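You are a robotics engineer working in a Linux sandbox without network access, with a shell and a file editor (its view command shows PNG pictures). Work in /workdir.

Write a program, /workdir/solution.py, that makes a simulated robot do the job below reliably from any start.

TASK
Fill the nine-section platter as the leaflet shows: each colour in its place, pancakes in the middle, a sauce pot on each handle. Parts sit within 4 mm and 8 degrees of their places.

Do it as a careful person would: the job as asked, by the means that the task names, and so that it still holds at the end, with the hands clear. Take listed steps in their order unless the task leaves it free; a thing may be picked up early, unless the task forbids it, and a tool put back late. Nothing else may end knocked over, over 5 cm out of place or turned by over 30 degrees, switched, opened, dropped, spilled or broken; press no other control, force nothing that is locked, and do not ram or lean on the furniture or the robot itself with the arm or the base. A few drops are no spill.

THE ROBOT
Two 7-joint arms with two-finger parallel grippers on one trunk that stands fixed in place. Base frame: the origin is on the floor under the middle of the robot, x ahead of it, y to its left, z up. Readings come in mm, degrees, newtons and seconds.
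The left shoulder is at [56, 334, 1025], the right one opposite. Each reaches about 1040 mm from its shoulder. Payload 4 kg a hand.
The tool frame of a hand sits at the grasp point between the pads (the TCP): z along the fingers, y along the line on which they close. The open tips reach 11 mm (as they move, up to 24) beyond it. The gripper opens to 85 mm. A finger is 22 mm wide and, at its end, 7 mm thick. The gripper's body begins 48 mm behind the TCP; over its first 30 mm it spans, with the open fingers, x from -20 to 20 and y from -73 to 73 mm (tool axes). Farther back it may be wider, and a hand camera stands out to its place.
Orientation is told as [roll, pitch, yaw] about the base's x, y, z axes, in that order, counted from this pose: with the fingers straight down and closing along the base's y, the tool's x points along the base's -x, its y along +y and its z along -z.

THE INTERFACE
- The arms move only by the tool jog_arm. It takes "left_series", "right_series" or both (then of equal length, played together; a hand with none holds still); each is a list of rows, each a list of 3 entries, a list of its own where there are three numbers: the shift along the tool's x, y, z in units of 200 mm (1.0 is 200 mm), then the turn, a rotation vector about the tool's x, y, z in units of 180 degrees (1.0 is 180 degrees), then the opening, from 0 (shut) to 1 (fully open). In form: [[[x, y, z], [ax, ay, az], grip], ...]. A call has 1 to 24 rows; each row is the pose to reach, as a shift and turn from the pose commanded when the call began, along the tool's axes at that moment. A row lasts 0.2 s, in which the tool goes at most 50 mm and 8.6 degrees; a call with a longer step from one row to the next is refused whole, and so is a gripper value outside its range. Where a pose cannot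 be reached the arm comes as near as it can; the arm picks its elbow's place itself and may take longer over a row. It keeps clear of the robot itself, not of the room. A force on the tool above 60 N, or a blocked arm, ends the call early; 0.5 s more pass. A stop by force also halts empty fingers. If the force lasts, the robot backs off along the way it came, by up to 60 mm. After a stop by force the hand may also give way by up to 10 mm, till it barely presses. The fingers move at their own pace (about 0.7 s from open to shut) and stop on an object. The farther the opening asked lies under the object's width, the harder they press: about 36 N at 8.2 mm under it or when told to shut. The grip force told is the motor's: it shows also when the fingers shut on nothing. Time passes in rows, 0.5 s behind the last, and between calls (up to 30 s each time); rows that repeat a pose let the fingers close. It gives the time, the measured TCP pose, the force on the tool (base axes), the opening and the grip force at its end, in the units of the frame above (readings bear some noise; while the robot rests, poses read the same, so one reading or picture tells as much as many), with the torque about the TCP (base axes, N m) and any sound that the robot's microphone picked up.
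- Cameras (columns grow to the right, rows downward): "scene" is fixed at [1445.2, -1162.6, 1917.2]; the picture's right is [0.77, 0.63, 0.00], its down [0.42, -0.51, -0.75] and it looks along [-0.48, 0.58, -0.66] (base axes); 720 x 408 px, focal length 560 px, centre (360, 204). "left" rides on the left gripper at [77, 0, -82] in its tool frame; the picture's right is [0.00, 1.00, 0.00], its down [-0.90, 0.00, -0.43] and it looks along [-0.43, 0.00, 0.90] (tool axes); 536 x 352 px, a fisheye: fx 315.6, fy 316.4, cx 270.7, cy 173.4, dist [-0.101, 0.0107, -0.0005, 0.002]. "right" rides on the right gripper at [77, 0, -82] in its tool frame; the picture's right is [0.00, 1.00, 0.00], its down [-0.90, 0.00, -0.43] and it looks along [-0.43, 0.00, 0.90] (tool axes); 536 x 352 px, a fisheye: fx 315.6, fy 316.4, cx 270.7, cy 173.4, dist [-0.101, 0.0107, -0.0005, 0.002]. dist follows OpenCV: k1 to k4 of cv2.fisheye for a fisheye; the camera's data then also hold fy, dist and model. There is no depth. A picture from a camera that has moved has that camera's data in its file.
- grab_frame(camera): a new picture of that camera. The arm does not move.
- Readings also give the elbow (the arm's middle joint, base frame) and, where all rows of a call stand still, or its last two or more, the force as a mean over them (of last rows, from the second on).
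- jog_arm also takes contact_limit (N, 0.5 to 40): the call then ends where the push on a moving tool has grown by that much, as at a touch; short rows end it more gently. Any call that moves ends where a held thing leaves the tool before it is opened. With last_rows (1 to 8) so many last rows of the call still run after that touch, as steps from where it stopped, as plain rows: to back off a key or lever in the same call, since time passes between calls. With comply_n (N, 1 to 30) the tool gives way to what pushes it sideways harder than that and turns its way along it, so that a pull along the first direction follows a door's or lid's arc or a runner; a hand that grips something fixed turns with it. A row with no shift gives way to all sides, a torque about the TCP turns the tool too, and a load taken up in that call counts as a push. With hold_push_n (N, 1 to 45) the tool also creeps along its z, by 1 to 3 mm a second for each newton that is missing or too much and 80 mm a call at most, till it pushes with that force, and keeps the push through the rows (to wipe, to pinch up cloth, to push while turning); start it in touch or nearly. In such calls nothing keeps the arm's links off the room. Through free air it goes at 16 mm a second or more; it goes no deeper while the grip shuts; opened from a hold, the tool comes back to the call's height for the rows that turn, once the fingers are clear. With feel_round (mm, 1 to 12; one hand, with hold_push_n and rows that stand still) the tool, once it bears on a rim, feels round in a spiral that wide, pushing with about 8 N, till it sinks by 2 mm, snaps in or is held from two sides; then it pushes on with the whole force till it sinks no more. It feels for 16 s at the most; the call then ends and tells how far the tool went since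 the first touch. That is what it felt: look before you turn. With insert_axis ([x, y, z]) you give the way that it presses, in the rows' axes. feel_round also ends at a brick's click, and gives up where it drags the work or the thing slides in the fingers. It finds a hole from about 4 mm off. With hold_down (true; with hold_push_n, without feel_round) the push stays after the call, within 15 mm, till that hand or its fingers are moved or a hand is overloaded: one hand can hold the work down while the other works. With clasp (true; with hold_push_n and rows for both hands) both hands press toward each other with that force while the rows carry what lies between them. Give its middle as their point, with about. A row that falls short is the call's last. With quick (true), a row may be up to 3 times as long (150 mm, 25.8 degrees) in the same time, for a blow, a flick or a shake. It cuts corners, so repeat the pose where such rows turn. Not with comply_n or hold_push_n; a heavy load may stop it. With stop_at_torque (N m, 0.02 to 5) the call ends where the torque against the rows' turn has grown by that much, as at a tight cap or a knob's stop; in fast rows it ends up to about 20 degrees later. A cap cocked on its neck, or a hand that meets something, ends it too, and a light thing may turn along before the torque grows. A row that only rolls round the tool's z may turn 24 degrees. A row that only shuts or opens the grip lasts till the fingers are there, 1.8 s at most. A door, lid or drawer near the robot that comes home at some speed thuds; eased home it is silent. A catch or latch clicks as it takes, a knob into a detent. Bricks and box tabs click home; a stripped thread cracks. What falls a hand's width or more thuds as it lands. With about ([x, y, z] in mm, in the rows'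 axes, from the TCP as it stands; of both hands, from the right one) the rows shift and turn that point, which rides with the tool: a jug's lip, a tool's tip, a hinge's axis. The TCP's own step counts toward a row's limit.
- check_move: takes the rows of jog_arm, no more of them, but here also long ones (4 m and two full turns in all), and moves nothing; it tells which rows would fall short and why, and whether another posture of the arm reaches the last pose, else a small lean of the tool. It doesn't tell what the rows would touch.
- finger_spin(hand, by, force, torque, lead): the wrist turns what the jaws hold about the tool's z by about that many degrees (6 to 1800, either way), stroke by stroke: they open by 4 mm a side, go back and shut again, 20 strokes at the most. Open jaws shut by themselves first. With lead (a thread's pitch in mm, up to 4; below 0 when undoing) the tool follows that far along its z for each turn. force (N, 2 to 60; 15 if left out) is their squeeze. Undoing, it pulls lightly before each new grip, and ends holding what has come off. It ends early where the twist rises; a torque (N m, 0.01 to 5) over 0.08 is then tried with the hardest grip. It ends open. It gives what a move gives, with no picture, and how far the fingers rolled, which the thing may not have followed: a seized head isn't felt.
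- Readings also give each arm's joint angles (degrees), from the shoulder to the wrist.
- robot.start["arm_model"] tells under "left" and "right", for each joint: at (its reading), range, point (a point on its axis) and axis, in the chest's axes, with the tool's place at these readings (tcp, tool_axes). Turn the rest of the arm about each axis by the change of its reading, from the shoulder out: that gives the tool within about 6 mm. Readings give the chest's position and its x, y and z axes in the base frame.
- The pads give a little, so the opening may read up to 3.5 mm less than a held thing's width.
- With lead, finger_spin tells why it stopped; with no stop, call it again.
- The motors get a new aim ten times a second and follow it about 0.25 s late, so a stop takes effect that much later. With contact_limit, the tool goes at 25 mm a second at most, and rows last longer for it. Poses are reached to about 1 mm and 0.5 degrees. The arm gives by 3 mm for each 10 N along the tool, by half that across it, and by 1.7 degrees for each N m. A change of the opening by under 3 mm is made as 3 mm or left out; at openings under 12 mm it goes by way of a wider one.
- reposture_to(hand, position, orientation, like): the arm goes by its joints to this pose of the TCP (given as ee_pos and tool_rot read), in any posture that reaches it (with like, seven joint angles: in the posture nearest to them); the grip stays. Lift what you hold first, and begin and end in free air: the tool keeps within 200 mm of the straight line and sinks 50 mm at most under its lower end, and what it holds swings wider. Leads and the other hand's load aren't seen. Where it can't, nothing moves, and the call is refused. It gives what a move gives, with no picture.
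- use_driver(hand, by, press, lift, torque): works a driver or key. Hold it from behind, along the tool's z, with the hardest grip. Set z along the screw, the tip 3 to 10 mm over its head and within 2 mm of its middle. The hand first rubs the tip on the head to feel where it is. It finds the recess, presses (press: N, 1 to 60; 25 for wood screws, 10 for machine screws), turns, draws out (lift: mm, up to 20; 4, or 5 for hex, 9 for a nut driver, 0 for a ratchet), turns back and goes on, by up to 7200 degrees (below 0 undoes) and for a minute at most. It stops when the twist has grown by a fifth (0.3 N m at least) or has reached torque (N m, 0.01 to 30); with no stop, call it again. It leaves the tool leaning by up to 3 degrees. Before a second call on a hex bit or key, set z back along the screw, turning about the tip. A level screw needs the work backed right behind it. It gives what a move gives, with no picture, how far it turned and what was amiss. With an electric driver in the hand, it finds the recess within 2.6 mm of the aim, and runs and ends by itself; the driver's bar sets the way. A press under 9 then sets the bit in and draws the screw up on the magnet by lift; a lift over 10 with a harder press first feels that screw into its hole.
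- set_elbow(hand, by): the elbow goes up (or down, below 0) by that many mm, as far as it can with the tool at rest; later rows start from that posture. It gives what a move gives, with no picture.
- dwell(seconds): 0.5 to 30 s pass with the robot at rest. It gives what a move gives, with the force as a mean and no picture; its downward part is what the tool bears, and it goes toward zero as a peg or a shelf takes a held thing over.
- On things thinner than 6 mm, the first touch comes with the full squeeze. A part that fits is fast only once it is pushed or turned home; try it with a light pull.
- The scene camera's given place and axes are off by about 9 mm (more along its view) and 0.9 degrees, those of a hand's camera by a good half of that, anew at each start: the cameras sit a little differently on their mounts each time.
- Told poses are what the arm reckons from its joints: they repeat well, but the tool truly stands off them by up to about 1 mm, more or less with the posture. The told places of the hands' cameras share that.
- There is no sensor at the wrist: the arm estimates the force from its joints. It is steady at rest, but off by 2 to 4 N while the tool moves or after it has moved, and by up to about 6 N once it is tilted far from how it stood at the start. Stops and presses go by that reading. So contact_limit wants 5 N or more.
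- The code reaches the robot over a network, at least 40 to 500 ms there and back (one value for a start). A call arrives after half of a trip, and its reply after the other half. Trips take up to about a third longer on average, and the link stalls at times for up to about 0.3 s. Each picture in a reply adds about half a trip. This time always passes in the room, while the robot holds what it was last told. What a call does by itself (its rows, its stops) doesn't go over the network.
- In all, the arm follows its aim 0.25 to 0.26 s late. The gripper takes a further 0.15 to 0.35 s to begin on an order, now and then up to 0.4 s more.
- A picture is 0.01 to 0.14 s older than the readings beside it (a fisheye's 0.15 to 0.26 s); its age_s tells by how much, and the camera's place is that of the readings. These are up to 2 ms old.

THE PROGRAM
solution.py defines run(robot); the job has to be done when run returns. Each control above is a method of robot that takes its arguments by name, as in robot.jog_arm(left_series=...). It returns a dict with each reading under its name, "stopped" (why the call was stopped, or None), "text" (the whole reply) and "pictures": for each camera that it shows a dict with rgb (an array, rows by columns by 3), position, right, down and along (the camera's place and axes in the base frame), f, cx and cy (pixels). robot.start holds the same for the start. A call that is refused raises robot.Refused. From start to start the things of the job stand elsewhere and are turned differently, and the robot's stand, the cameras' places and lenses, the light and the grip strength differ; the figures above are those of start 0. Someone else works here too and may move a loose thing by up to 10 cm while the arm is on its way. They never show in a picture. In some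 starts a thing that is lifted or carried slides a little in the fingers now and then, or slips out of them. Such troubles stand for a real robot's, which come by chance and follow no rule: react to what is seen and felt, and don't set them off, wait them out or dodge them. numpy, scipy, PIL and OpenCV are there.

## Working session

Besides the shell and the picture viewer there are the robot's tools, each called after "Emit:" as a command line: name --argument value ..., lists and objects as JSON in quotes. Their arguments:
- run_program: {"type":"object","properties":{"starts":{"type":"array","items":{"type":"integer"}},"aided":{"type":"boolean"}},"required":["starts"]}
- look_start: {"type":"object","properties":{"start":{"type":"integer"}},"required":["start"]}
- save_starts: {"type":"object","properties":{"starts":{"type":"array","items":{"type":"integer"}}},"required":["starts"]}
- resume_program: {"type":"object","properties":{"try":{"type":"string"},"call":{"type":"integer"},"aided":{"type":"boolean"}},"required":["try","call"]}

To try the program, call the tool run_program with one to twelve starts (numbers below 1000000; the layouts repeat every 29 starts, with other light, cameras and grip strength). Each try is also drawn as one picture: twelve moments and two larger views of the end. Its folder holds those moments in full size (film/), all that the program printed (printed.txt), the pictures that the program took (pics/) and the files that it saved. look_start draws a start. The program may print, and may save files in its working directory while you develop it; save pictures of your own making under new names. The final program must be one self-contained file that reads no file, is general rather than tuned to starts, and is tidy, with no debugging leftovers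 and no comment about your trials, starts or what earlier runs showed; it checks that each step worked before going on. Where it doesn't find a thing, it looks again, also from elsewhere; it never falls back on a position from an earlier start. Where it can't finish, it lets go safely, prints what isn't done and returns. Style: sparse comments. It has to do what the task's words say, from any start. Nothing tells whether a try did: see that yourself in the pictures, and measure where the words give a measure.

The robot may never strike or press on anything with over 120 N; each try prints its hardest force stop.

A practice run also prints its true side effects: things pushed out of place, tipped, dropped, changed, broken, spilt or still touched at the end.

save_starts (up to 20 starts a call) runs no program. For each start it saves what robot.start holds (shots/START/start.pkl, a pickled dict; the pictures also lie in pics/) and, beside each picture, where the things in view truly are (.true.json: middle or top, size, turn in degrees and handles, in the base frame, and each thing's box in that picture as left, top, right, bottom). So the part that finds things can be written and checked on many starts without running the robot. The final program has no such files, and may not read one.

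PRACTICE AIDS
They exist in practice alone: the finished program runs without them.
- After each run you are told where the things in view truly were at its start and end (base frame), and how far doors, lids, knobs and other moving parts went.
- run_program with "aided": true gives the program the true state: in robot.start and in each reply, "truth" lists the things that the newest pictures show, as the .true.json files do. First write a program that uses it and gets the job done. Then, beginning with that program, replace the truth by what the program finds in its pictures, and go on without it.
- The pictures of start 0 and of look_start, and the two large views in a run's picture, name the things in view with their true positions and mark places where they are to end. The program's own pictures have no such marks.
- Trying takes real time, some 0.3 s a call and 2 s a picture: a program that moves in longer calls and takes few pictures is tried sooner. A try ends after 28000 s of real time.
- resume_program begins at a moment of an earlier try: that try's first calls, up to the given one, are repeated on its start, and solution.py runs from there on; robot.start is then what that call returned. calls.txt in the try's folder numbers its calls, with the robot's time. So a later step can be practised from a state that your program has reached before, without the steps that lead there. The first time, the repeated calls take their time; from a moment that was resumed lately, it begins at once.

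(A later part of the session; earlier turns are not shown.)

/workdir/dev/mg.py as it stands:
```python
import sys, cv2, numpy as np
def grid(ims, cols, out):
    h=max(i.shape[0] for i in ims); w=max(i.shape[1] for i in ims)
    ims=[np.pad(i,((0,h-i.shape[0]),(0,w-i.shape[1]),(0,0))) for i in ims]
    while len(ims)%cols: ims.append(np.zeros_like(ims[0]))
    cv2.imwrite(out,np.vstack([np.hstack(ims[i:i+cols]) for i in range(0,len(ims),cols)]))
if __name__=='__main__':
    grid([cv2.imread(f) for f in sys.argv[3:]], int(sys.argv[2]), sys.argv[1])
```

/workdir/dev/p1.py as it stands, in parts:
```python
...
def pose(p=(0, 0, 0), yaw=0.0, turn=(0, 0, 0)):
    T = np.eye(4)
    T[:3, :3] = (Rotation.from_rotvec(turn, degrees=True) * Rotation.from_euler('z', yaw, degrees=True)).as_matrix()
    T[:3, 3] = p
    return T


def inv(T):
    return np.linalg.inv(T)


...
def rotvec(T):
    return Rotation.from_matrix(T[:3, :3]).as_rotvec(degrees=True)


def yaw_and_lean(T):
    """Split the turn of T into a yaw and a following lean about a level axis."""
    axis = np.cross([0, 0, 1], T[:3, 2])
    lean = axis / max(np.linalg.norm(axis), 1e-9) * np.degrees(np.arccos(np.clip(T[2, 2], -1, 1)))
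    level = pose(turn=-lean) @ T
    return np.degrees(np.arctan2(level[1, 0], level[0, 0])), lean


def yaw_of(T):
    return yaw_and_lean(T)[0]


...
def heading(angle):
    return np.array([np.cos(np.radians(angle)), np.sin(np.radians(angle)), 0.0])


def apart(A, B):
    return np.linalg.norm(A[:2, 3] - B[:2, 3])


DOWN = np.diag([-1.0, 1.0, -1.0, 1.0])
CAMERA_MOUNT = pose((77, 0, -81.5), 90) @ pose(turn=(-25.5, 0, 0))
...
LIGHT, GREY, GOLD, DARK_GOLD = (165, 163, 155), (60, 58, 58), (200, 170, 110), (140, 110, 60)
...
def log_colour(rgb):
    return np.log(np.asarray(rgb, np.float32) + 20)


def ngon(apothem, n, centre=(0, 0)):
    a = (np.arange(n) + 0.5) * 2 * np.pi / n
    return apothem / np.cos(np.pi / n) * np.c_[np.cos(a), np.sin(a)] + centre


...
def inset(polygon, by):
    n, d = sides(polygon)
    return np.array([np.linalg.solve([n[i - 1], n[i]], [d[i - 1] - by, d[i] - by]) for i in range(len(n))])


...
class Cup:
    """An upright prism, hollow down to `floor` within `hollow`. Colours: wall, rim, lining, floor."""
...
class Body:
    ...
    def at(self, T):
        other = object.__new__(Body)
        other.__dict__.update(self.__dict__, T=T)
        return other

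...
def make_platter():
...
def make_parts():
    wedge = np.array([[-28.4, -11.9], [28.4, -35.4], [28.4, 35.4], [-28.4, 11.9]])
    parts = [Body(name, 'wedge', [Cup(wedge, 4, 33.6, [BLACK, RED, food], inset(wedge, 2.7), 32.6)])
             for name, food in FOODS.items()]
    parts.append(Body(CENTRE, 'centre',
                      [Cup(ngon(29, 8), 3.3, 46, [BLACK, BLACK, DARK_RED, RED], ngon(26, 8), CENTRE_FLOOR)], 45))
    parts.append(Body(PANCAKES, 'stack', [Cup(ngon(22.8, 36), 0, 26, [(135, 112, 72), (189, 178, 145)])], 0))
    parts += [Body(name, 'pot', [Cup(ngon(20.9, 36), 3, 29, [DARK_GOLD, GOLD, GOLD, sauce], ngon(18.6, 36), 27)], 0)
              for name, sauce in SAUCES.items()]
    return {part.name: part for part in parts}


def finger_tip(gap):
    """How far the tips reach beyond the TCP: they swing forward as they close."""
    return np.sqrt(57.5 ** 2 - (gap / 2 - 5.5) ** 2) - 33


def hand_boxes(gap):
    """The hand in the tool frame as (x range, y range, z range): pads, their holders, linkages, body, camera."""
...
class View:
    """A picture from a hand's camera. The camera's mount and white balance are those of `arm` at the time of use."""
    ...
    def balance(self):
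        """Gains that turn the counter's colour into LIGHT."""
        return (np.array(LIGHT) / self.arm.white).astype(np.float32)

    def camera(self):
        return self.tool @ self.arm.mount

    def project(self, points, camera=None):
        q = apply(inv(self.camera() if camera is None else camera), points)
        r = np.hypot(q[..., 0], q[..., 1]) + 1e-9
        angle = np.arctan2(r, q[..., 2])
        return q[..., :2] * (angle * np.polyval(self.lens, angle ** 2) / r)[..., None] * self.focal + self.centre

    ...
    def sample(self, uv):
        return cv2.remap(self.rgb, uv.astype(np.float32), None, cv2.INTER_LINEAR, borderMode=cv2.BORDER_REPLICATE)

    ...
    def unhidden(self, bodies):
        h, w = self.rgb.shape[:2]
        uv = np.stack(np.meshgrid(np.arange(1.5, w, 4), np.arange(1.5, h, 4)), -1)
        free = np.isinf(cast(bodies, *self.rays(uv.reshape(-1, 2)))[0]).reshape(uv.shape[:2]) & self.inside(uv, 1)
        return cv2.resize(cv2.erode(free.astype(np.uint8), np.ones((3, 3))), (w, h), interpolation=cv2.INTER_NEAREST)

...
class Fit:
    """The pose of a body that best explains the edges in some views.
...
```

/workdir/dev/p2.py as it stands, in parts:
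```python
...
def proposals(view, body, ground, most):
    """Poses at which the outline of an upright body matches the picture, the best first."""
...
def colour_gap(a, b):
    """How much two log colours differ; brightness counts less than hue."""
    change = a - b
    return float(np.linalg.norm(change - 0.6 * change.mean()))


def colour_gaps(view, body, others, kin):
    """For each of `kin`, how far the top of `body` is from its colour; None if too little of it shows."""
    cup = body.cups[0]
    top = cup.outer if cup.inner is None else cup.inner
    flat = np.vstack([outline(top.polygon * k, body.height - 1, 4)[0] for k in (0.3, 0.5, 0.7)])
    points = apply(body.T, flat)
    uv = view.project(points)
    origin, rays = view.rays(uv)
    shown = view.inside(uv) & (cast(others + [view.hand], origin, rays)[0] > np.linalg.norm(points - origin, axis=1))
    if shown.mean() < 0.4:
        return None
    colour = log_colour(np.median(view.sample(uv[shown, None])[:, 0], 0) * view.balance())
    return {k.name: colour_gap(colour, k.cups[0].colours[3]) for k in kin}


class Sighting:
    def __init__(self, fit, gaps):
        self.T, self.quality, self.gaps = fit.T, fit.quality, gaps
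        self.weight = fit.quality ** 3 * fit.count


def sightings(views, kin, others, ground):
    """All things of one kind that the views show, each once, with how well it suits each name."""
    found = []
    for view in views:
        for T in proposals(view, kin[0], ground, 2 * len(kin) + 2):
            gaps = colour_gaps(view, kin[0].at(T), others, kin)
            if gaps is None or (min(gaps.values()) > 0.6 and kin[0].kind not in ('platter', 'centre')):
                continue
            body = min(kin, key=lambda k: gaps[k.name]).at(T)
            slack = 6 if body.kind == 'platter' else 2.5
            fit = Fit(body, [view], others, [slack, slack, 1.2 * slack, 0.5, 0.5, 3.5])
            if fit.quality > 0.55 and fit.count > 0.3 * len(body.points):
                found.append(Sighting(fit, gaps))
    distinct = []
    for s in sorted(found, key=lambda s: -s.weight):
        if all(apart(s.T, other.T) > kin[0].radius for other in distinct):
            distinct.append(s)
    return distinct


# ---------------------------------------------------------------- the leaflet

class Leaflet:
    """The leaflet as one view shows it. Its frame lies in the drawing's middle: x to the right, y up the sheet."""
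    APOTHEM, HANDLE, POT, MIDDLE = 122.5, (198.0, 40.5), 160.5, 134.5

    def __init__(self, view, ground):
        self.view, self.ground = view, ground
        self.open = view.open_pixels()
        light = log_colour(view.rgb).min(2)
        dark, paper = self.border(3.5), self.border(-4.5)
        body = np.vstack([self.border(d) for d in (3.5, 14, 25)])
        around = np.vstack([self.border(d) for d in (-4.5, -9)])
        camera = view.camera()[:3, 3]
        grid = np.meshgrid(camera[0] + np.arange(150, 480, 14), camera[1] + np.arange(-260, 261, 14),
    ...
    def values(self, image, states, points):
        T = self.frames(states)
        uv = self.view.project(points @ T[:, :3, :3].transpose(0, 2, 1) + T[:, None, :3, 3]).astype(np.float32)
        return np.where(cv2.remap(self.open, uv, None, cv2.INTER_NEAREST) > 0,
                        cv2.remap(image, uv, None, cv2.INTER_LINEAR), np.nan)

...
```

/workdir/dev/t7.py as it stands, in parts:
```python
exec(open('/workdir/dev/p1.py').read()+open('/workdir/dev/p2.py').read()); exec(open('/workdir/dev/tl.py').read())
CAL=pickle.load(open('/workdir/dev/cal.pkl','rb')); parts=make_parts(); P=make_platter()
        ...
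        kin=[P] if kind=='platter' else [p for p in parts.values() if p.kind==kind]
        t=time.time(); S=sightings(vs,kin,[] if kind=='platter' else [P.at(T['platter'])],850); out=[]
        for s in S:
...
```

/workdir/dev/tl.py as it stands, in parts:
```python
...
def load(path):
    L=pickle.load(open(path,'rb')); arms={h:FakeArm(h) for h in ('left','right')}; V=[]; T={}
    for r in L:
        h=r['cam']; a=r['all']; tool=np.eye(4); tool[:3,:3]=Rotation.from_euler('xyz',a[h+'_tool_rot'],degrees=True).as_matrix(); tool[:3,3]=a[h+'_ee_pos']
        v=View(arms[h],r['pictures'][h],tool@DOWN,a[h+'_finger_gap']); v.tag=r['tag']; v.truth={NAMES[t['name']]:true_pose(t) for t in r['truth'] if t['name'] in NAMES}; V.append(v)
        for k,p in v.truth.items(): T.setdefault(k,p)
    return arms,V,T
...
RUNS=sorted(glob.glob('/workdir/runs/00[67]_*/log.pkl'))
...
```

View /workdir/v/a.png

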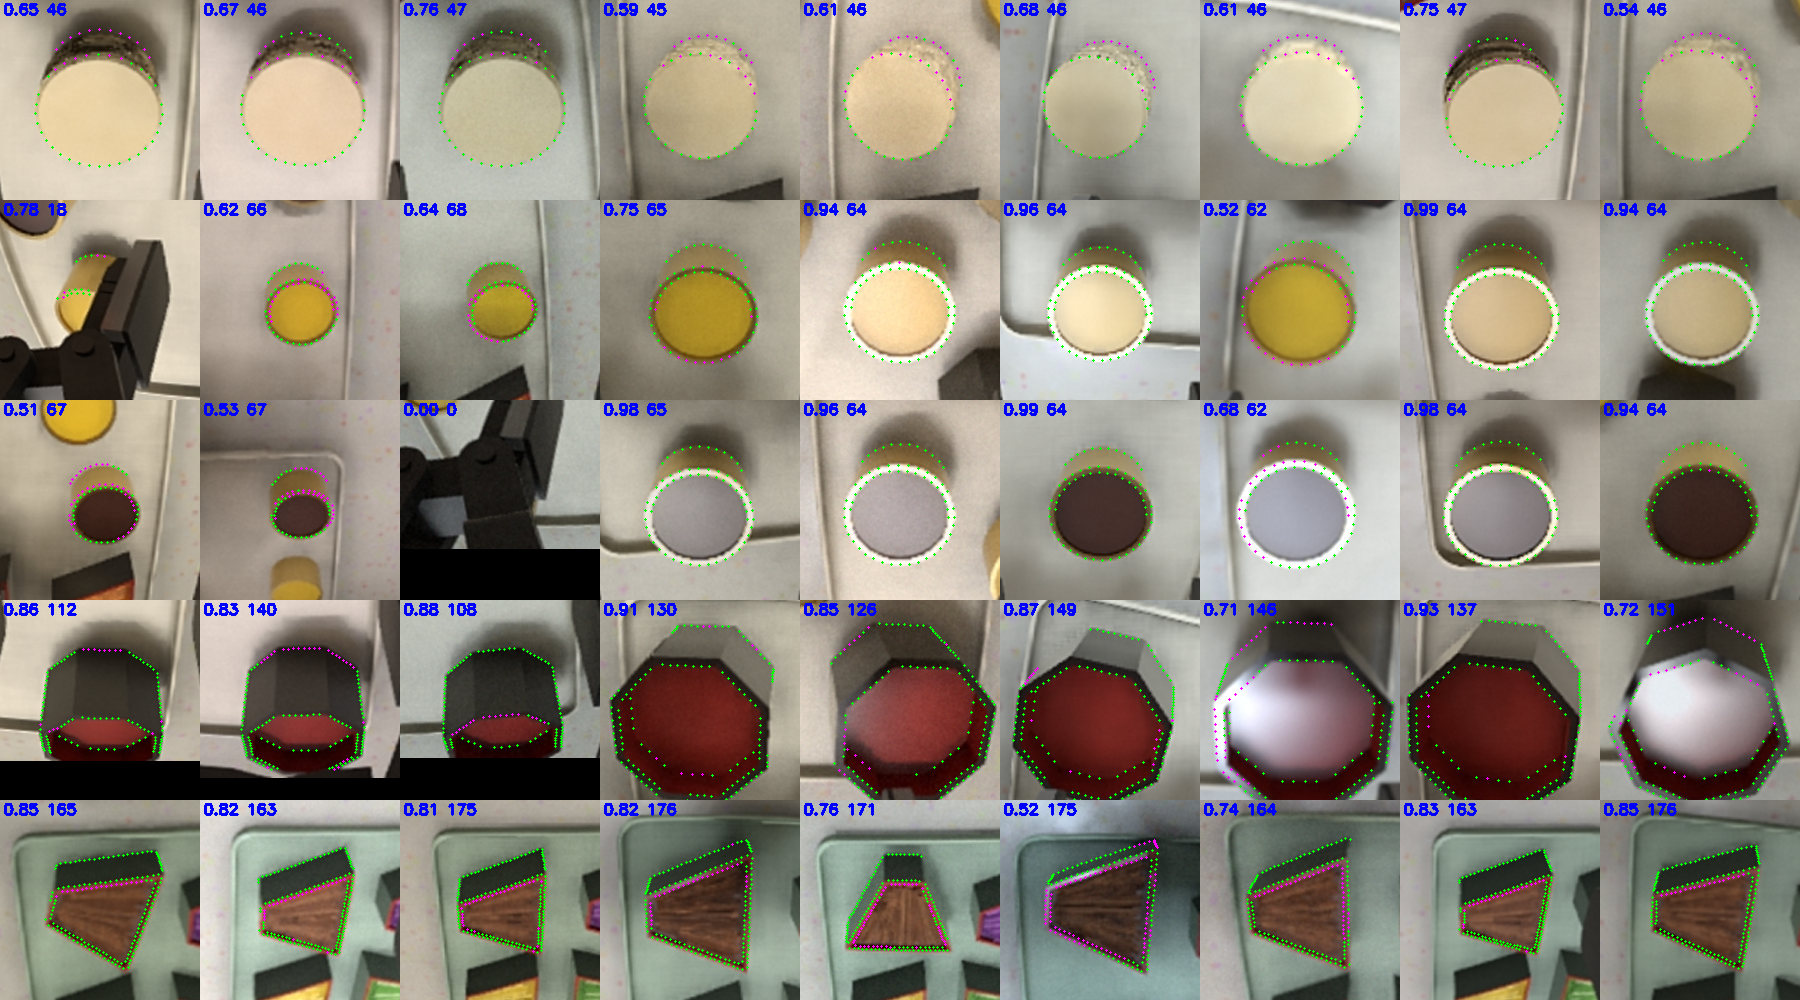

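```bash
cd /workdir && python3 - <<'E'
s=open('dev/p1.py').read()
s=s.replace("Cup(wedge, 4, 33.6","Cup(wedge, 3.6, 33.6").replace("Cup(ngon(29, 8), 3.3, 46","Cup(ngon(29, 8), 1.2, 46").replace("Cup(ngon(20.9, 36), 3, 29","Cup(ngon(20.9, 36), 1.6, 29").replace("Cup(ngon(22.8, 36), 0, 26","Cup(ngon(22.9, 36), 4, 26")
open('dev/p1.py','w').write(s)
s=open('dev/p2.py').read()
a=s.index("class Sighting"); b=s.index("# ---------------------------------------------------------------- the leaflet")
s=s[:a]+'''class Sighting:
    """A thing seen in a view; `gaps` tells how badly its colour suits each name."""

    def __init__(self, view, fit, gaps):
        self.T, self.quality, self.gaps = fit.T, fit.quality, gaps
        self.weight = fit.quality ** 2 / np.linalg.norm(view.camera()[:3, 3] - fit.T[:3, 3]) ** 2


def sightings(views, kin, others, ground):
    """All upright things of one kind that the views show, each once."""
    found = []
    for view in views:
        for T in proposals(view, kin[0], ground, 2 * len(kin) + 3):
            gaps = colour_gaps(view, kin[0].at(T), others, kin)
            if gaps is None or min(gaps.values()) > COLOUR_LIMIT[kin[0].kind]:
                continue
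            body = min(kin, key=lambda k: gaps[k.name]).at(T)
            slack = 6 if body.kind == 'platter' else 2.5
            fit = Fit(body, [view], others, [slack, slack, 1.2 * slack, 0.5, 0.5, 3.5])
            if fit.quality > QUALITY_LIMIT[body.kind] and fit.count > 0.25 * len(body.points):
                found.append(Sighting(view, fit, gaps))
    distinct = []
    while found:
        best = max(found, key=lambda s: s.weight)
        same = [s for s in found if apart(s.T, best.T) < kin[0].radius]
        best.gaps = {name: np.mean([s.gaps[name] for s in same]) for name in best.gaps}
        found = [s for s in found if s not in same]
        distinct.append(best)
    return distinct


class Counter:
    """A map of where the counter is bare: things on it and its own border show as edges in most views."""
    CELL = 2.0

    def __init__(self, views, ground, platter):
        self.xs, self.ys = np.arange(200, 1000, self.CELL), np.arange(-700, 800, self.CELL)
        cells = np.stack(np.broadcast_arrays(self.xs[:, None], self.ys[None], ground), -1)
        votes, looks = np.zeros((2, *cells.shape[:2]))
        for view in views:
            uv = view.project(cells).astype(np.float32)
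            free = cv2.erode(view.unhidden([view.hand, platter]), np.ones((11, 11)))
            offset = cells - view.camera()[:3, 3]
            seen = (cv2.remap(free, uv, None, cv2.INTER_NEAREST) > 0) & (np.hypot(*offset.T[:2]).T < -1.3 * offset[..., 2])
            red = cv2.GaussianBlur(log_colour(view.sample(uv)[..., 0]), (0, 0), 0.7)
            sharp = np.hypot(*np.gradient(red - cv2.GaussianBlur(red, (0, 0), 3))) > 0.022
            votes += seen & (cv2.dilate((sharp & seen).astype(np.uint8), np.ones((3, 3))) > 0)
            looks += seen
        taken = (votes >= 0.5 * looks) & (self.footprint(platter, platter.T, 18) == 0)
        count, labels, stats, _ = cv2.connectedComponentsWithStats(taken.astype(np.uint8))
        self.taken = taken & (stats[labels, cv2.CC_STAT_AREA] > 60)

    def footprint(self, body, T, margin):
        mask = np.zeros((len(self.xs), len(self.ys)), np.uint8)
        for cup in body.cups:
            corners = inset(cup.outer.polygon, -margin) @ T[:2, :2].T + T[:2, 3]
            cv2.fillPoly(mask, [np.rint((corners - (self.xs[0], self.ys[0]))[:, ::-1] / self.CELL).astype(np.int32)], 1)
        return mask


'''+s[b:]
s=s.replace("np.float32)\n\n\ndef search_pattern","""np.float32)
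COLOUR_LIMIT = {'platter': np.inf, 'wedge': 0.6, 'centre': np.inf, 'stack': 0.5, 'pot': 0.9}
QUALITY_LIMIT = {'platter': 0.55, 'wedge': 0.5, 'centre': 0.55, 'stack': 0.45, 'pot': 0.5}


def search_pattern""")
open('dev/p2.py','w').write(s)
E
cat > dev/t12.py <<'E'
exec(open('/workdir/dev/p1.py').read()+open('/workdir/dev/p2.py').read()); exec(open('/workdir/dev/tl.py').read())
CAL=pickle.load(open('/workdir/dev/cal.pkl','rb')); parts=make_parts(); P=make_platter(); ims=[]
for path in RUNS:
    arms,V,T=load(path)
    for h,a in arms.items(): a.mount=CAL[path,h]
    t=time.time(); C=Counter([v for v in V if v.tag in('sweep','cal')],850,P.at(T['platter']))
    im=np.dstack([255-C.taken*255]*3).astype(np.uint8); im[C.footprint(P,T['platter'],0)>0]=(0,0,255); ims.append(im[::-1,::-1][30:340,60:660].copy())
print(time.time()-t)
grid(ims,3,'/workdir/v/a.png')
E
export OMP_NUM_THREADS=1 OPENBLAS_NUM_THREADS=1; python3 dev/t12.py; sed -i 's/,850); out/,852); out/' dev/t7.py; python3 dev/t7.py | grep -v -e platter -e centre | sed 's/ c0/ c/g; s/q0/q/g' | cut -c1-300
```

```text
0.3757946491241455
/workdir/runs/006_start13/log.pkl
   wedge 8 1.7s red c q.95 c.13/0.45 e1.7,-1.9,-1 | red p q.94 c.18/0.51 e1.2,-2.4,-0 | mushr q.90 c.12/0.42 e1.4,-0.4,-0 | egg y q.92 c.17/0.27 e1.4,0.0,-1 | carro q.92 c.17/0.28 e2.6,-1.4,1 | cucum q.87 c.14/0.47 e2.5,-1.3,0 | beef q.86 c.02/0.39 e2.5,-2.1,-0 | egg w q.75 c.07/0.46 e2.3,-1.0,1
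   stack 1 0.4s panca q.84 c.05/0.05 e2.6,-1.6,0
   pot 10 1.2s soy q.59 c.23/0.61 e595.6,-2.0,0 | musta q.84 c.33/0.95 e8.0,-4.3,0 | soy q.61 c.75/0.86 e802.1,-2.2,0 | soy q.64 c.25/0.83 e4.8,-2.1,0 | musta q.57 c.29/0.62 e159.6,-1.5,0 | musta q.51 c.22/0.77 e636.3,-1.9,0 | musta q.51 c.34/0.61 e173.5,-2.2,0 | soy q.55 c.42/1.07 e313.7,-2.7,0 | s
/workdir/runs/006_start24/log.pkl
   wedge 8 1.8s cucum q.94 c.09/0.45 e1.3,0.5,-0 | egg y q.95 c.10/0.27 e0.9,-0.1,-0 | red c q.90 c.15/0.42 e1.4,-0.5,0 | mushr q.88 c.20/0.49 e0.1,0.3,-0 | red p q.93 c.18/0.40 e1.3,-1.6,0 | carro q.87 c.19/0.28 e5.2,-0.8,-0 | beef q.85 c.16/0.35 e1.5,-2.4,0 | egg w q.77 c.11/0.44 e5.9,-1.1,-1
   stack 1 0.4s panca q.77 c.10/0.10 e5.0,-1.2,0
   pot 9 1.0s musta q.73 c.15/0.74 e3.6,-3.9,0 | soy q.62 c.22/0.78 e510.1,-2.0,0 | musta q.59 c.27/0.63 e133.1,-1.9,0 | musta q.56 c.33/0.57 e143.4,-1.6,0 | soy q.83 c.11/0.78 e8.2,-3.3,0 | musta q.54 c.26/0.64 e121.1,-2.0,0 | soy q.57 c.23/0.94 e197.8,-2.4,0 | soy q.51 c.60/0.75 e708.9,-3.1,0 | so
/workdir/runs/006_start5/log.pkl
   wedge 8 1.7s carro q.93 c.15/0.26 e0.4,-1.8,-0 | red c q.95 c.11/0.47 e0.4,-2.1,0 | egg y q.97 c.09/0.30 e0.5,-1.2,-0 | cucum q.97 c.09/0.43 e0.4,-1.7,-0 | egg w q.81 c.08/0.47 e1.0,-0.8,-0 | beef q.83 c.17/0.39 e0.8,-2.6,0 | mushr q.87 c.08/0.39 e1.4,-2.5,-0 | beef q.63 c.35/0.36 e206.2,-2.3,7
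   stack 3 0.4s panca q.82 c.14/0.14 e0.5,-1.6,0 | panca q.53 c.43/0.43 e741.1,-1.7,0 | panca q.51 c.49/0.49 e129.9,-1.7,0
   pot 6 0.9s soy q.71 c.15/0.73 e0.6,-2.0,0 | soy q.66 c.28/0.98 e139.8,-2.0,0 | musta q.64 c.15/0.77 e2.3,-4.0,0 | musta q.58 c.28/0.68 e112.1,-2.6,0 | soy q.56 c.28/0.97 e345.1,-1.1,0 | musta q.53 c.29/0.58 e107.3,-2.6,0
/workdir/runs/007_start16/log.pkl
   wedge 7 1.4s carro q.94 c.16/0.28 e1.1,-0.7,-0 | red c q.99 c.09/0.50 e2.7,-2.4,0 | beef q.83 c.15/0.36 e2.7,-2.0,0 | egg y q.94 c.16/0.36 e2.8,-0.9,0 | cucum q.91 c.17/0.35 e3.0,-2.0,-0 | egg w q.74 c.12/0.44 e1.0,-0.8,-0 | mushr q.94 c.17/0.42 e5.4,-2.8,0
   stack 3 0.4s panca q.86 c.01/0.01 e0.6,-1.3,0 | panca q.50 c.39/0.39 e730.5,-2.2,0 | panca q.50 c.48/0.48 e751.2,-3.2,0
   pot 9 1.1s soy q.98 c.23/0.82 e0.5,0.3,0 | musta q.67 c.19/0.67 e2.0,-4.1,0 | musta q.62 c.33/0.60 e165.7,-3.1,0 | soy q.59 c.37/1.03 e121.0,-0.8,0 | musta q.58 c.29/0.65 e142.7,-2.5,0 | soy q.57 c.18/0.65 e501.3,-2.9,0 | soy q.52 c.24/0.95 e352.8,-1.9,0 | soy q.54 c.28/0.99 e440.0,-2.4,0 | soy q
/workdir/runs/007_start19/log.pkl
   wedge 8 1.8s red c q.97 c.12/0.45 e0.2,-1.9,0 | egg y q.95 c.09/0.30 e0.4,-1.0,0 | egg w q.89 c.02/0.51 e0.4,-1.0,1 | cucum q.97 c.10/0.42 e0.3,-0.8,0 | carro q.82 c.19/0.28 e0.2,-2.2,-1 | mushr q.86 c.10/0.41 e2.5,-3.0,1 | beef q.75 c.11/0.38 e1.1,-2.5,-0 | red p q.85 c.22/0.39 e1.4,-1.1,2
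   stack 4 0.4s panca q.85 c.03/0.03 e0.9,-1.5,0 | panca q.60 c.21/0.21 e496.5,-1.5,0 | panca q.57 c.42/0.42 e133.3,-1.7,0 | panca q.58 c.33/0.33 e760.5,-3.2,0
   pot 10 1.2s soy q.95 c.07/0.78 e0.5,-1.5,0 | musta q.64 c.27/0.66 e150.7,-1.3,0 | soy q.60 c.29/0.75 e615.6,-2.2,0 | musta q.69 c.16/0.62 e1.5,-2.0,0 | soy q.53 c.38/0.48 e132.1,-2.0,0 | musta q.52 c.26/0.71 e140.7,-2.2,0 | soy q.55 c.36/1.02 e263.2,-2.1,0 | soy q.57 c.24/0.95 e442.0,-2.0,0 | mus
/workdir/runs/007_start25/log.pkl
   wedge 7 1.7s red c q.99 c.09/0.51 e1.1,-2.1,-0 | egg y q.93 c.18/0.37 e1.2,-1.7,0 | cucum q.94 c.20/0.34 e2.0,-2.6,0 | egg w q.79 c.07/0.49 e0.5,-0.9,0 | carro q.73 c.16/0.34 e0.6,-2.2,-0 | beef q.74 c.17/0.37 e2.5,-2.7,-0 | mushr q.82 c.20/0.42 e2.1,-2.4,-0
   stack 4 0.4s panca q.85 c.02/0.02 e0.2,-1.0,0 | panca q.67 c.14/0.14 e130.0,-2.3,0 | panca q.46 c.19/0.19 e509.5,-2.8,0 | panca q.48 c.45/0.45 e716.4,-0.2,0
   pot 9 1.0s soy q.73 c.12/0.81 e1.7,-2.2,0 | musta q.68 c.27/0.64 e247.6,-2.1,0 | musta q.65 c.35/0.72 e244.3,-2.0,0 | musta q.64 c.24/0.60 e1.2,-2.1,0 | soy q.61 c.42/1.09 e203.6,-2.4,0 | soy q.61 c.27/0.99 e439.3,-6.1,0 | soy q.50 c.22/0.67 e554.9,-2.3,0 | soy q.58 c.26/0.96 e529.0,-1.7,0 | soy 
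/workdir/runs/007_start27/log.pkl
   wedge 8 1.7s red c q.99 c.14/0.48 e1.0,-1.5,0 | carro q.88 c.17/0.30 e0.1,-2.2,-0 | cucum q.91 c.21/0.46 e0.6,-0.4,0 | egg y q.88 c.19/0.33 e1.3,-0.6,-0 | red p q.99 c.24/0.39 e2.5,-3.2,-0 | egg w q.82 c.06/0.46 e0.2,-0.7,-1 | mushr q.86 c.11/0.41 e0.8,-2.0,0 | beef q.73 c.11/0.38 e0.4,-1.9,0
   stack 3 0.4s panca q.75 c.03/0.03 e0.3,-1.4,0 | panca q.49 c.37/0.37 e590.3,-1.1,0 | panca q.45 c.49/0.49 e420.2,-0.8,0
   pot 7 1.1s musta q.57 c.25/0.67 e666.4,-2.7,0 | musta q.63 c.27/0.51 e4.0,-3.6,0 | musta q.50 c.32/0.66 e162.8,-2.1,0 | soy q.52 c.37/0.66 e679.9,-2.1,0 | soy q.54 c.25/0.96 e453.1,-1.6,0 | soy q.73 c.04/0.74 e6.7,-2.6,0 | soy q.54 c.49/1.15 e557.3,-2.2,0
/workdir/runs/007_start53/log.pkl
   wedge 8 1.9s cucum q.97 c.08/0.47 e1.2,0.3,-0 | red c q.97 c.18/0.43 e1.4,-1.4,-0 | egg y q.97 c.11/0.27 e0.5,-0.9,-0 | carro q.93 c.24/0.31 e2.2,-0.5,0 | mushr q.89 c.19/0.50 e1.4,-0.9,0 | red p q.90 c.16/0.42 e0.3,-3.2,1 | egg w q.88 c.11/0.46 e2.8,-1.4,-0 | beef q.86 c.19/0.36 e1.9,-2.6,-0
   stack 3 0.5s panca q.75 c.14/0.14 e1.4,-1.1,0 | panca q.57 c.49/0.49 e183.9,-2.5,0 | panca q.55 c.40/0.40 e765.0,-2.1,0
   pot 9 1.2s soy q.92 c.08/0.77 e2.5,0.5,0 | musta q.70 c.20/0.68 e5.0,-3.5,0 | soy q.59 c.31/1.00 e199.8,-2.2,0 | soy q.55 c.37/1.04 e251.7,-2.1,0 | soy q.53 c.29/0.80 e509.3,-2.1,0 | musta q.56 c.33/0.53 e132.4,-3.9,0 | musta q.53 c.17/0.72 e708.0,-1.9,0 | soy q.57 c.27/0.97 e475.4,-1.7,0 | soy q
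/workdir/runs/007_start7/log.pkl
   wedge 8 2.0s red c q.99 c.09/0.49 e1.6,-3.0,0 | carro q.94 c.19/0.28 e1.3,-1.6,0 | cucum q.87 c.11/0.47 e1.1,-1.3,-0 | red p q.98 c.11/0.44 e2.1,-3.2,1 | egg w q.88 c.07/0.49 e1.4,-1.8,0 | beef q.86 c.09/0.39 e1.4,-1.8,0 | mushr q.89 c.06/0.39 e1.7,-1.9,0 | egg y q.76 c.15/0.27 e1.2,-1.3,-1
   stack 4 0.4s panca q.84 c.13/0.13 e0.5,-1.3,0 | panca q.48 c.12/0.12 e78.7,-2.0,0 | panca q.56 c.47/0.47 e132.9,-1.9,0 | panca q.50 c.39/0.39 e716.8,-2.4,0
   pot 8 1.1s musta q.61 c.31/0.79 e147.5,-2.0,0 | soy q.51 c.44/0.44 e110.4,-2.3,0 | musta q.51 c.20/0.59 e2.3,-3.2,0 | soy q.62 c.10/0.80 e1.8,-2.7,0 | soy q.52 c.27/0.98 e328.4,-2.1,0 | musta q.52 c.28/0.75 e633.5,-1.5,0 | soy q.56 c.40/1.05 e344.8,-2.0,0 | soy q.52 c.82/1.18 e103.7,-2.5,0
```

View /workdir/v/a.png

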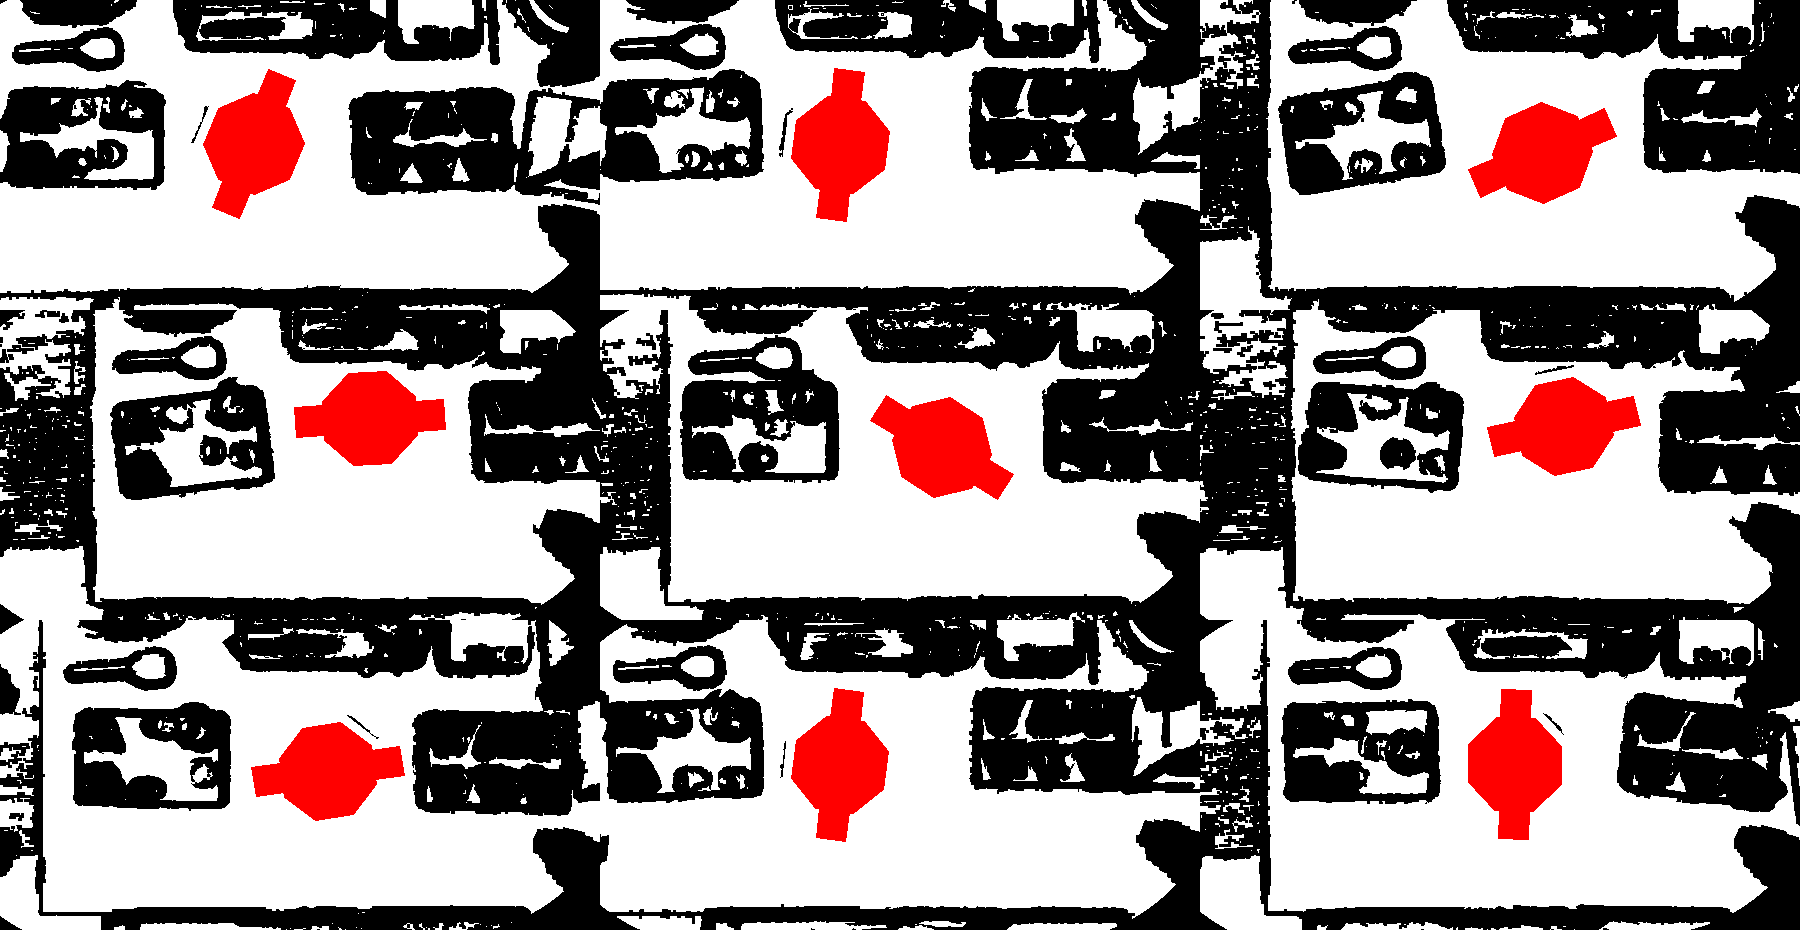

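```bash
cd /workdir && python3 - <<'E'
s=open('dev/p2.py').read()
s=s.replace('''    colour = log_colour(np.median(view.sample(uv[shown, None])[:, 0], 0) * view.balance())
    return {k.name: colour_gap(colour, k.cups[0].colours[3]) for k in kin}
''','''    colours = log_colour(view.sample(uv[shown, None])[:, 0] * view.balance())
    grain = 10 * np.abs(np.diff(colours.mean(1))).mean() if body.kind in ('pot', 'stack') else 0
    return {k.name: colour_gap(np.median(colours, 0), k.cups[0].colours[3]) + grain for k in kin}
''')
s=s.replace("'stack': 0.5, 'pot': 0.9}","'stack': 0.65, 'pot': 1.0}")
s=s.replace("taken = (votes >= 0.5 * looks) & (self.footprint(platter, platter.T, 18) == 0)","taken = np.where(looks > 0, votes >= 0.5 * looks, self.footprint(platter, platter.T, 45) == 0)\n        taken &= self.footprint(platter, platter.T, 12) == 0")
open('dev/p2.py','w').write(s)
E
cat > dev/p3.py <<'E'


# ---------------------------------------------------------------- the arms

class Trouble(Exception):
    """A step didn't work out."""


def hand_pose(p, yaw, lean=(0, 0, 0)):
    """The tool's pose. At yaw 0 the fingers close along y and the camera is on the robot's side."""
    return pose(p, yaw, lean) @ DOWN


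class Arm:
    REACH, WRIST, LEAST_TWIST, STEP, TURN = 728.0, 309.5, 24.0, 36.0, 8.0

    def __init__(self, robot, side):
        self.robot, self.side, self.sign = robot, side, 1 if side == 'left' else -1
        self.shoulder = np.add(robot.start['chest position'], (60, 330 * self.sign, 0))
        self.mount, self.white, self.opening = CAMERA_MOUNT, np.array(LIGHT, float), 85.0
        self.rest = hand_pose((400, 480 * self.sign, 1130), 90)
        self.read(robot.start)

    def read(self, reply):
        self.tool = pose(reply[self.side + '_ee_pos'])
        self.tool[:3, :3] = Rotation.from_euler('xyz', reply[self.side + '_tool_rot'], degrees=True).as_matrix()
        self.tool = self.tool @ DOWN
        self.gap, self.squeeze = reply[self.side + '_finger_gap'], reply[self.side + '_finger_force']
        self.joints = reply[self.side + '_joint angles']

    def call(self, control, **arguments):
        try:
            reply = getattr(self.robot, control)(**arguments)
        except self.robot.Refused as refusal:
            raise Trouble(f'{control} was refused: {refusal}')
        self.read(reply)
        return reply['stopped']

    def look(self):
        return View(self, self.robot.grab_frame(camera=self.side)['pictures'][self.side], self.tool, self.gap)

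    def stretch(self, T):
        """From the shoulder to the wrist."""
        return T[:3, 3] - self.WRIST * T[:3, 2] - self.shoulder

    def spare(self, T):
        return self.REACH - np.linalg.norm(self.stretch(T))

    def azimuth(self, T):
        x, y, _ = self.stretch(T)
        return np.degrees(np.arctan2(y, x))

    def twist(self, T):
        """The hand's yaw against the arm, from 0 to 360. The wrist can't turn through 0."""
        return (yaw_of(T @ DOWN) - self.azimuth(T)) % 360

    def can_turn(self, T):
        return abs(self.twist(T) - 180) < 180 - self.LEAST_TWIST

    def eased(self, T, most=6.0):
        """T, leaned away from the shoulder by up to `most` degrees if that brings it within reach."""
        lean = np.clip(-self.spare(T) / 4.8, 0, most)
        return pose(T[:3, 3], turn=heading(self.azimuth(T) - 90) * lean) @ pose(-T[:3, 3]) @ T

    def path(self, start, end, step=STEP):
        """Poses from start to end, one a row, that begin and end gently."""
        a, b = (np.r_[T[:3, 3], self.azimuth(T) + self.twist(T), yaw_and_lean(T @ DOWN)[1]] for T in (start, end))
        turn = abs(b[3] - a[3]) + np.linalg.norm(b[4:] - a[4:])
        rows = max(np.linalg.norm(b[:3] - a[:3]) / step, turn / self.TURN)
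        speeds = np.ones(1) if rows < 0.3 else np.r_[0.3, 0.7, np.ones(max(0, int(np.ceil(rows)) - 2)), 0.7, 0.3]
        return [hand_pose(q[:3], q[3], q[4:]) for q in a + (b - a) * np.cumsum(speeds)[:, None] / speeds.sum()]

    def play(self, poses, **options):
        """Run through poses; gives why the arm stopped early, or None."""
        poses = poses + poses[-1:]
        for chunk in np.array_split(np.arange(len(poses)), -(-len(poses) // 21)):
            steps = [inv(self.tool) @ poses[i] for i in chunk]
            rows = [[(T[:3, 3] / 200).tolist(), (rotvec(T) / 180).tolist(), self.opening / 85] for T in steps]
            stopped = self.call('jog_arm', **{self.side + '_series': rows}, **options)
            if stopped:
                return stopped
        return None

    def off(self, T):
        """How far the tool is from T, with 1 degree counted as 1.5 mm."""
        error = inv(self.tool) @ T
        return max(np.linalg.norm(error[:3, 3]), 1.5 * np.linalg.norm(rotvec(error)))

    def move(self, *targets, within=4.0):
        legs = zip((self.tool,) + targets, targets)
        stopped = self.play([T for a, b in legs for T in self.path(a, b)])
        for _ in range(2):
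            if not stopped and within < self.off(targets[-1]) < 15:
                stopped = self.play(self.path(self.tool, targets[-1]))
        if stopped or self.off(targets[-1]) > 6:
            raise Trouble(f'the {self.side} arm did not arrive: {stopped or "out of reach"}')

    def feel(self, *targets, force=7.0):
        """Move slowly and stop at a touch; gives how far short of the last target the tool is."""
        legs = zip((self.tool,) + targets, targets)
        self.play([T for a, b in legs for T in self.path(a, b, 10)], contact_limit=force)
        return np.linalg.norm(self.tool[:3, 3] - targets[-1][:3, 3])

    def grip(self, opening):
        self.opening = float(np.clip(opening, 0, 85))
        self.call('jog_arm', **{self.side + '_series': [[[0, 0, 0], [0, 0, 0], self.opening / 85]]})

    def unfold(self):
        """Take the elbow-up posture that all later moves count on."""
        azimuth = self.azimuth(self.rest)
        like = [-self.sign * azimuth, 12, 0, 80, 0, 88, self.sign * (180 - self.twist(self.rest))]
        self.call('reposture_to', hand=self.side, position=self.rest[:3, 3].tolist(),
                  orientation=[0, 0, yaw_of(self.rest @ DOWN)], like=[float(angle) for angle in like])

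    def lift_elbow(self):
        if abs(self.joints[2]) > 25:
            self.call('set_elbow', hand=self.side, by=80)


@functools.lru_cache(None)
def hand_points(gap):
    """Points on the hand's surface, in the tool frame."""
    points = []
    for k, box in enumerate(hand_boxes(gap)):
        spacing = 3 if k < 2 else 5 if k < 4 else 12
        axes = [np.linspace(lo, hi, int(abs(hi - lo) / spacing) + 2) for lo, hi in box]
        grid = np.stack(np.meshgrid(*axes), -1).reshape(-1, 3)
        points.append(grid[((grid == grid.min(0)) | (grid == grid.max(0))).any(1)])
    points = np.vstack(points)
    wrist = (points[:, 2] <= -85) & (points[:, 0] <= 46)
    points[wrist, :2] *= np.minimum(1, 47 / (np.hypot(*points[wrist, :2].T) + 1e-9))[:, None]
    return points


# ---------------------------------------------------------------- ways to hold a part

class Grasp:
    """A way to hold a part. T is the tool's pose in the part's frame; only an `exact` grasp can seat the part."""

    def __init__(self, part, yaw, lean, width, depth, shut, along=0.0, exact=True):
        self.width, self.shut, self.exact = width, shut, exact
        self.wide, self.loose = width + 12, width + 7
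        self.cost = abs(lean) * 0.4
        past = (depth / 2 - 11 * abs(np.sin(np.radians(lean)))) / np.cos(np.radians(lean))
        self.T = (pose((along, 0, part.height - depth / 2), yaw) @ pose(turn=(0, lean, 0)) @ DOWN
                  @ pose((0, 0, past - finger_tip(width))))


def grasps(part):
    slight, strong = (0, 5, -5), (0, 12, -12, 24, -24, 34, -34)
    if part.kind == 'wedge':
        return ([Grasp(part, yaw, lean, 56.8, 13, 51) for yaw in (90, 270) for lean in slight]
                + [Grasp(part, yaw, lean, 56.8, 19, 51, exact=False) for yaw in (90, 270) for lean in strong[1:]]
                + [Grasp(part, yaw, lean, 55, 19, 47, along=-2, exact=False) for yaw in (0, 180) for lean in strong])
    width, depth, shut, exact = {'centre': (58, 10, 52, slight), 'stack': (43.5, 9, 40, slight),
                                 'pot': (41.8, 13, 37, strong[:3])}[part.kind]
    return ([Grasp(part, 0, lean, width, depth, shut) for lean in exact]
            + [Grasp(part, 0, lean, width, 16, shut, exact=False) for lean in strong])


def equivalents(part, T):
    """The poses in which the part looks the same as at T."""
    return [T @ pose(yaw=yaw) for yaw in np.arange(0, 360, part.symmetry or 15)]
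E
export OMP_NUM_THREADS=1 OPENBLAS_NUM_THREADS=1; python3 dev/t7.py | grep -e pot -e stack | sed 's/ c0/ c/g; s/q0/q/g' | cut -c1-200; python3 -c "
import pickle; s=pickle.load(open('/workdir/shots/0/start.pkl','rb')); print(list(s), s['chest position'])"; grep -h -o 'stop[^"]*' runs/005_start0/calls.txt | sort | uniq -c | head; head -5 runs/005_start0/calls.txt | cut -c1-300
```

```text
   stack 2 0.4s panca q.84 c.12/0.12 e2.6,-1.6,0 | panca q.52 c.61/0.61 e101.8,-2.1,0
   pot 6 0.8s soy q.59 c.98/1.36 e595.6,-2.0,0 | musta q.84 c.44/1.05 e8.0,-4.3,0 | soy q.64 c.36/0.93 e4.8,-2.1,0 | musta q.51 c.61/1.16 e636.3,-1.9,0 | soy q.55 c.57/1.22 e313.7,-2.7,0 | soy q.51 c.
   stack 1 0.4s panca q.77 c.17/0.17 e5.0,-1.2,0
   pot 5 0.8s musta q.73 c.25/0.84 e3.6,-3.9,0 | soy q.62 c.97/1.53 e510.1,-2.0,0 | soy q.83 c.22/0.88 e8.2,-3.3,0 | soy q.57 c.37/1.09 e197.8,-2.4,0 | soy q.51 c.56/1.21 e255.0,-1.6,0
   stack 1 0.3s panca q.82 c.23/0.23 e0.5,-1.6,0
   pot 5 0.8s soy q.71 c.33/0.90 e0.6,-2.0,0 | soy q.66 c.57/1.28 e139.8,-2.0,0 | musta q.64 c.33/0.96 e2.3,-4.0,0 | soy q.56 c.50/1.19 e345.1,-1.1,0 | musta q.53 c.62/0.90 e107.3,-2.6,0
   stack 2 0.3s panca q.86 c.08/0.08 e0.6,-1.3,0 | panca q.50 c.64/0.64 e751.2,-3.2,0
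   pot 6 0.8s soy q.98 c.39/0.98 e0.5,0.3,0 | musta q.67 c.31/0.79 e2.0,-4.1,0 | soy q.59 c.64/1.30 e121.0,-0.8,0 | soy q.57 c.74/1.21 e501.3,-2.9,0 | soy q.52 c.41/1.12 e352.8,-1.9,0 | soy q.54 c.95/
   stack 2 0.3s panca q.85 c.11/0.11 e0.9,-1.5,0 | panca q.60 c.42/0.42 e496.5,-1.5,0
   pot 5 0.8s soy q.95 c.27/0.98 e0.5,-1.5,0 | musta q.69 c.31/0.76 e1.5,-2.0,0 | soy q.55 c.76/1.42 e263.2,-2.1,0 | soy q.57 c.48/1.20 e442.0,-2.0,0 | musta q.55 c.79/1.48 e696.2,-2.5,0
   stack 2 0.3s panca q.85 c.05/0.05 e0.2,-1.0,0 | panca q.46 c.63/0.63 e509.5,-2.8,0
   pot 6 0.8s soy q.73 c.19/0.88 e1.7,-2.2,0 | musta q.65 c.91/1.29 e244.3,-2.0,0 | musta q.64 c.31/0.67 e1.2,-2.1,0 | soy q.61 c.43/1.12 e203.6,-2.4,0 | soy q.61 c.73/1.44 e439.3,-6.1,0 | soy q.58 c.
   stack 2 0.3s panca q.75 c.07/0.07 e0.3,-1.4,0 | panca q.49 c.64/0.64 e130.0,-3.2,0
   pot 4 0.9s musta q.57 c.87/1.29 e666.4,-2.7,0 | musta q.63 c.35/0.59 e4.0,-3.6,0 | soy q.54 c.49/1.20 e453.1,-1.6,0 | soy q.73 c.12/0.81 e6.7,-2.6,0
   stack 2 0.4s panca q.75 c.22/0.22 e1.4,-1.1,0 | panca q.57 c.61/0.61 e183.9,-2.5,0
   pot 6 0.9s soy q.92 c.20/0.89 e2.5,0.5,0 | musta q.70 c.30/0.77 e5.0,-3.5,0 | soy q.59 c.44/1.13 e199.8,-2.2,0 | soy q.55 c.50/1.17 e251.7,-2.1,0 | soy q.53 c.91/1.42 e509.3,-2.1,0 | musta q.53 c.9
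   stack 1 0.4s panca q.84 c.21/0.21 e0.5,-1.3,0
   pot 5 0.9s musta q.51 c.30/0.69 e2.3,-3.2,0 | soy q.62 c.25/0.95 e1.8,-2.7,0 | soy q.52 c.41/1.12 e328.4,-2.1,0 | musta q.52 c1.00/1.47 e633.5,-1.5,0 | soy q.56 c.58/1.23 e344.8,-2.0,0
['stopped', 'text', 'time_s', 'left_ee_pos', 'left_tool_rot', 'left_ft_force', 'left_torque', 'left_finger_gap', 'left_finger_force', 'left_joint angles', 'left_elbow', 'right_ee_pos', 'right_tool_rot', 'right_ft_force', 'right_torque', 'right_finger_gap', 'right_finger_force', 'right_joint angles', 'right_elbow', 'chest position', 'chest axes', 'pictures', 'arm_model'] [0.1, -0.2, 1024.7]
1 3.2 s jog_arm
2 6.8 s jog_arm
3 7.0 s grab_frame
4 10.8 s jog_arm
5 12.4 s jog_arm
```

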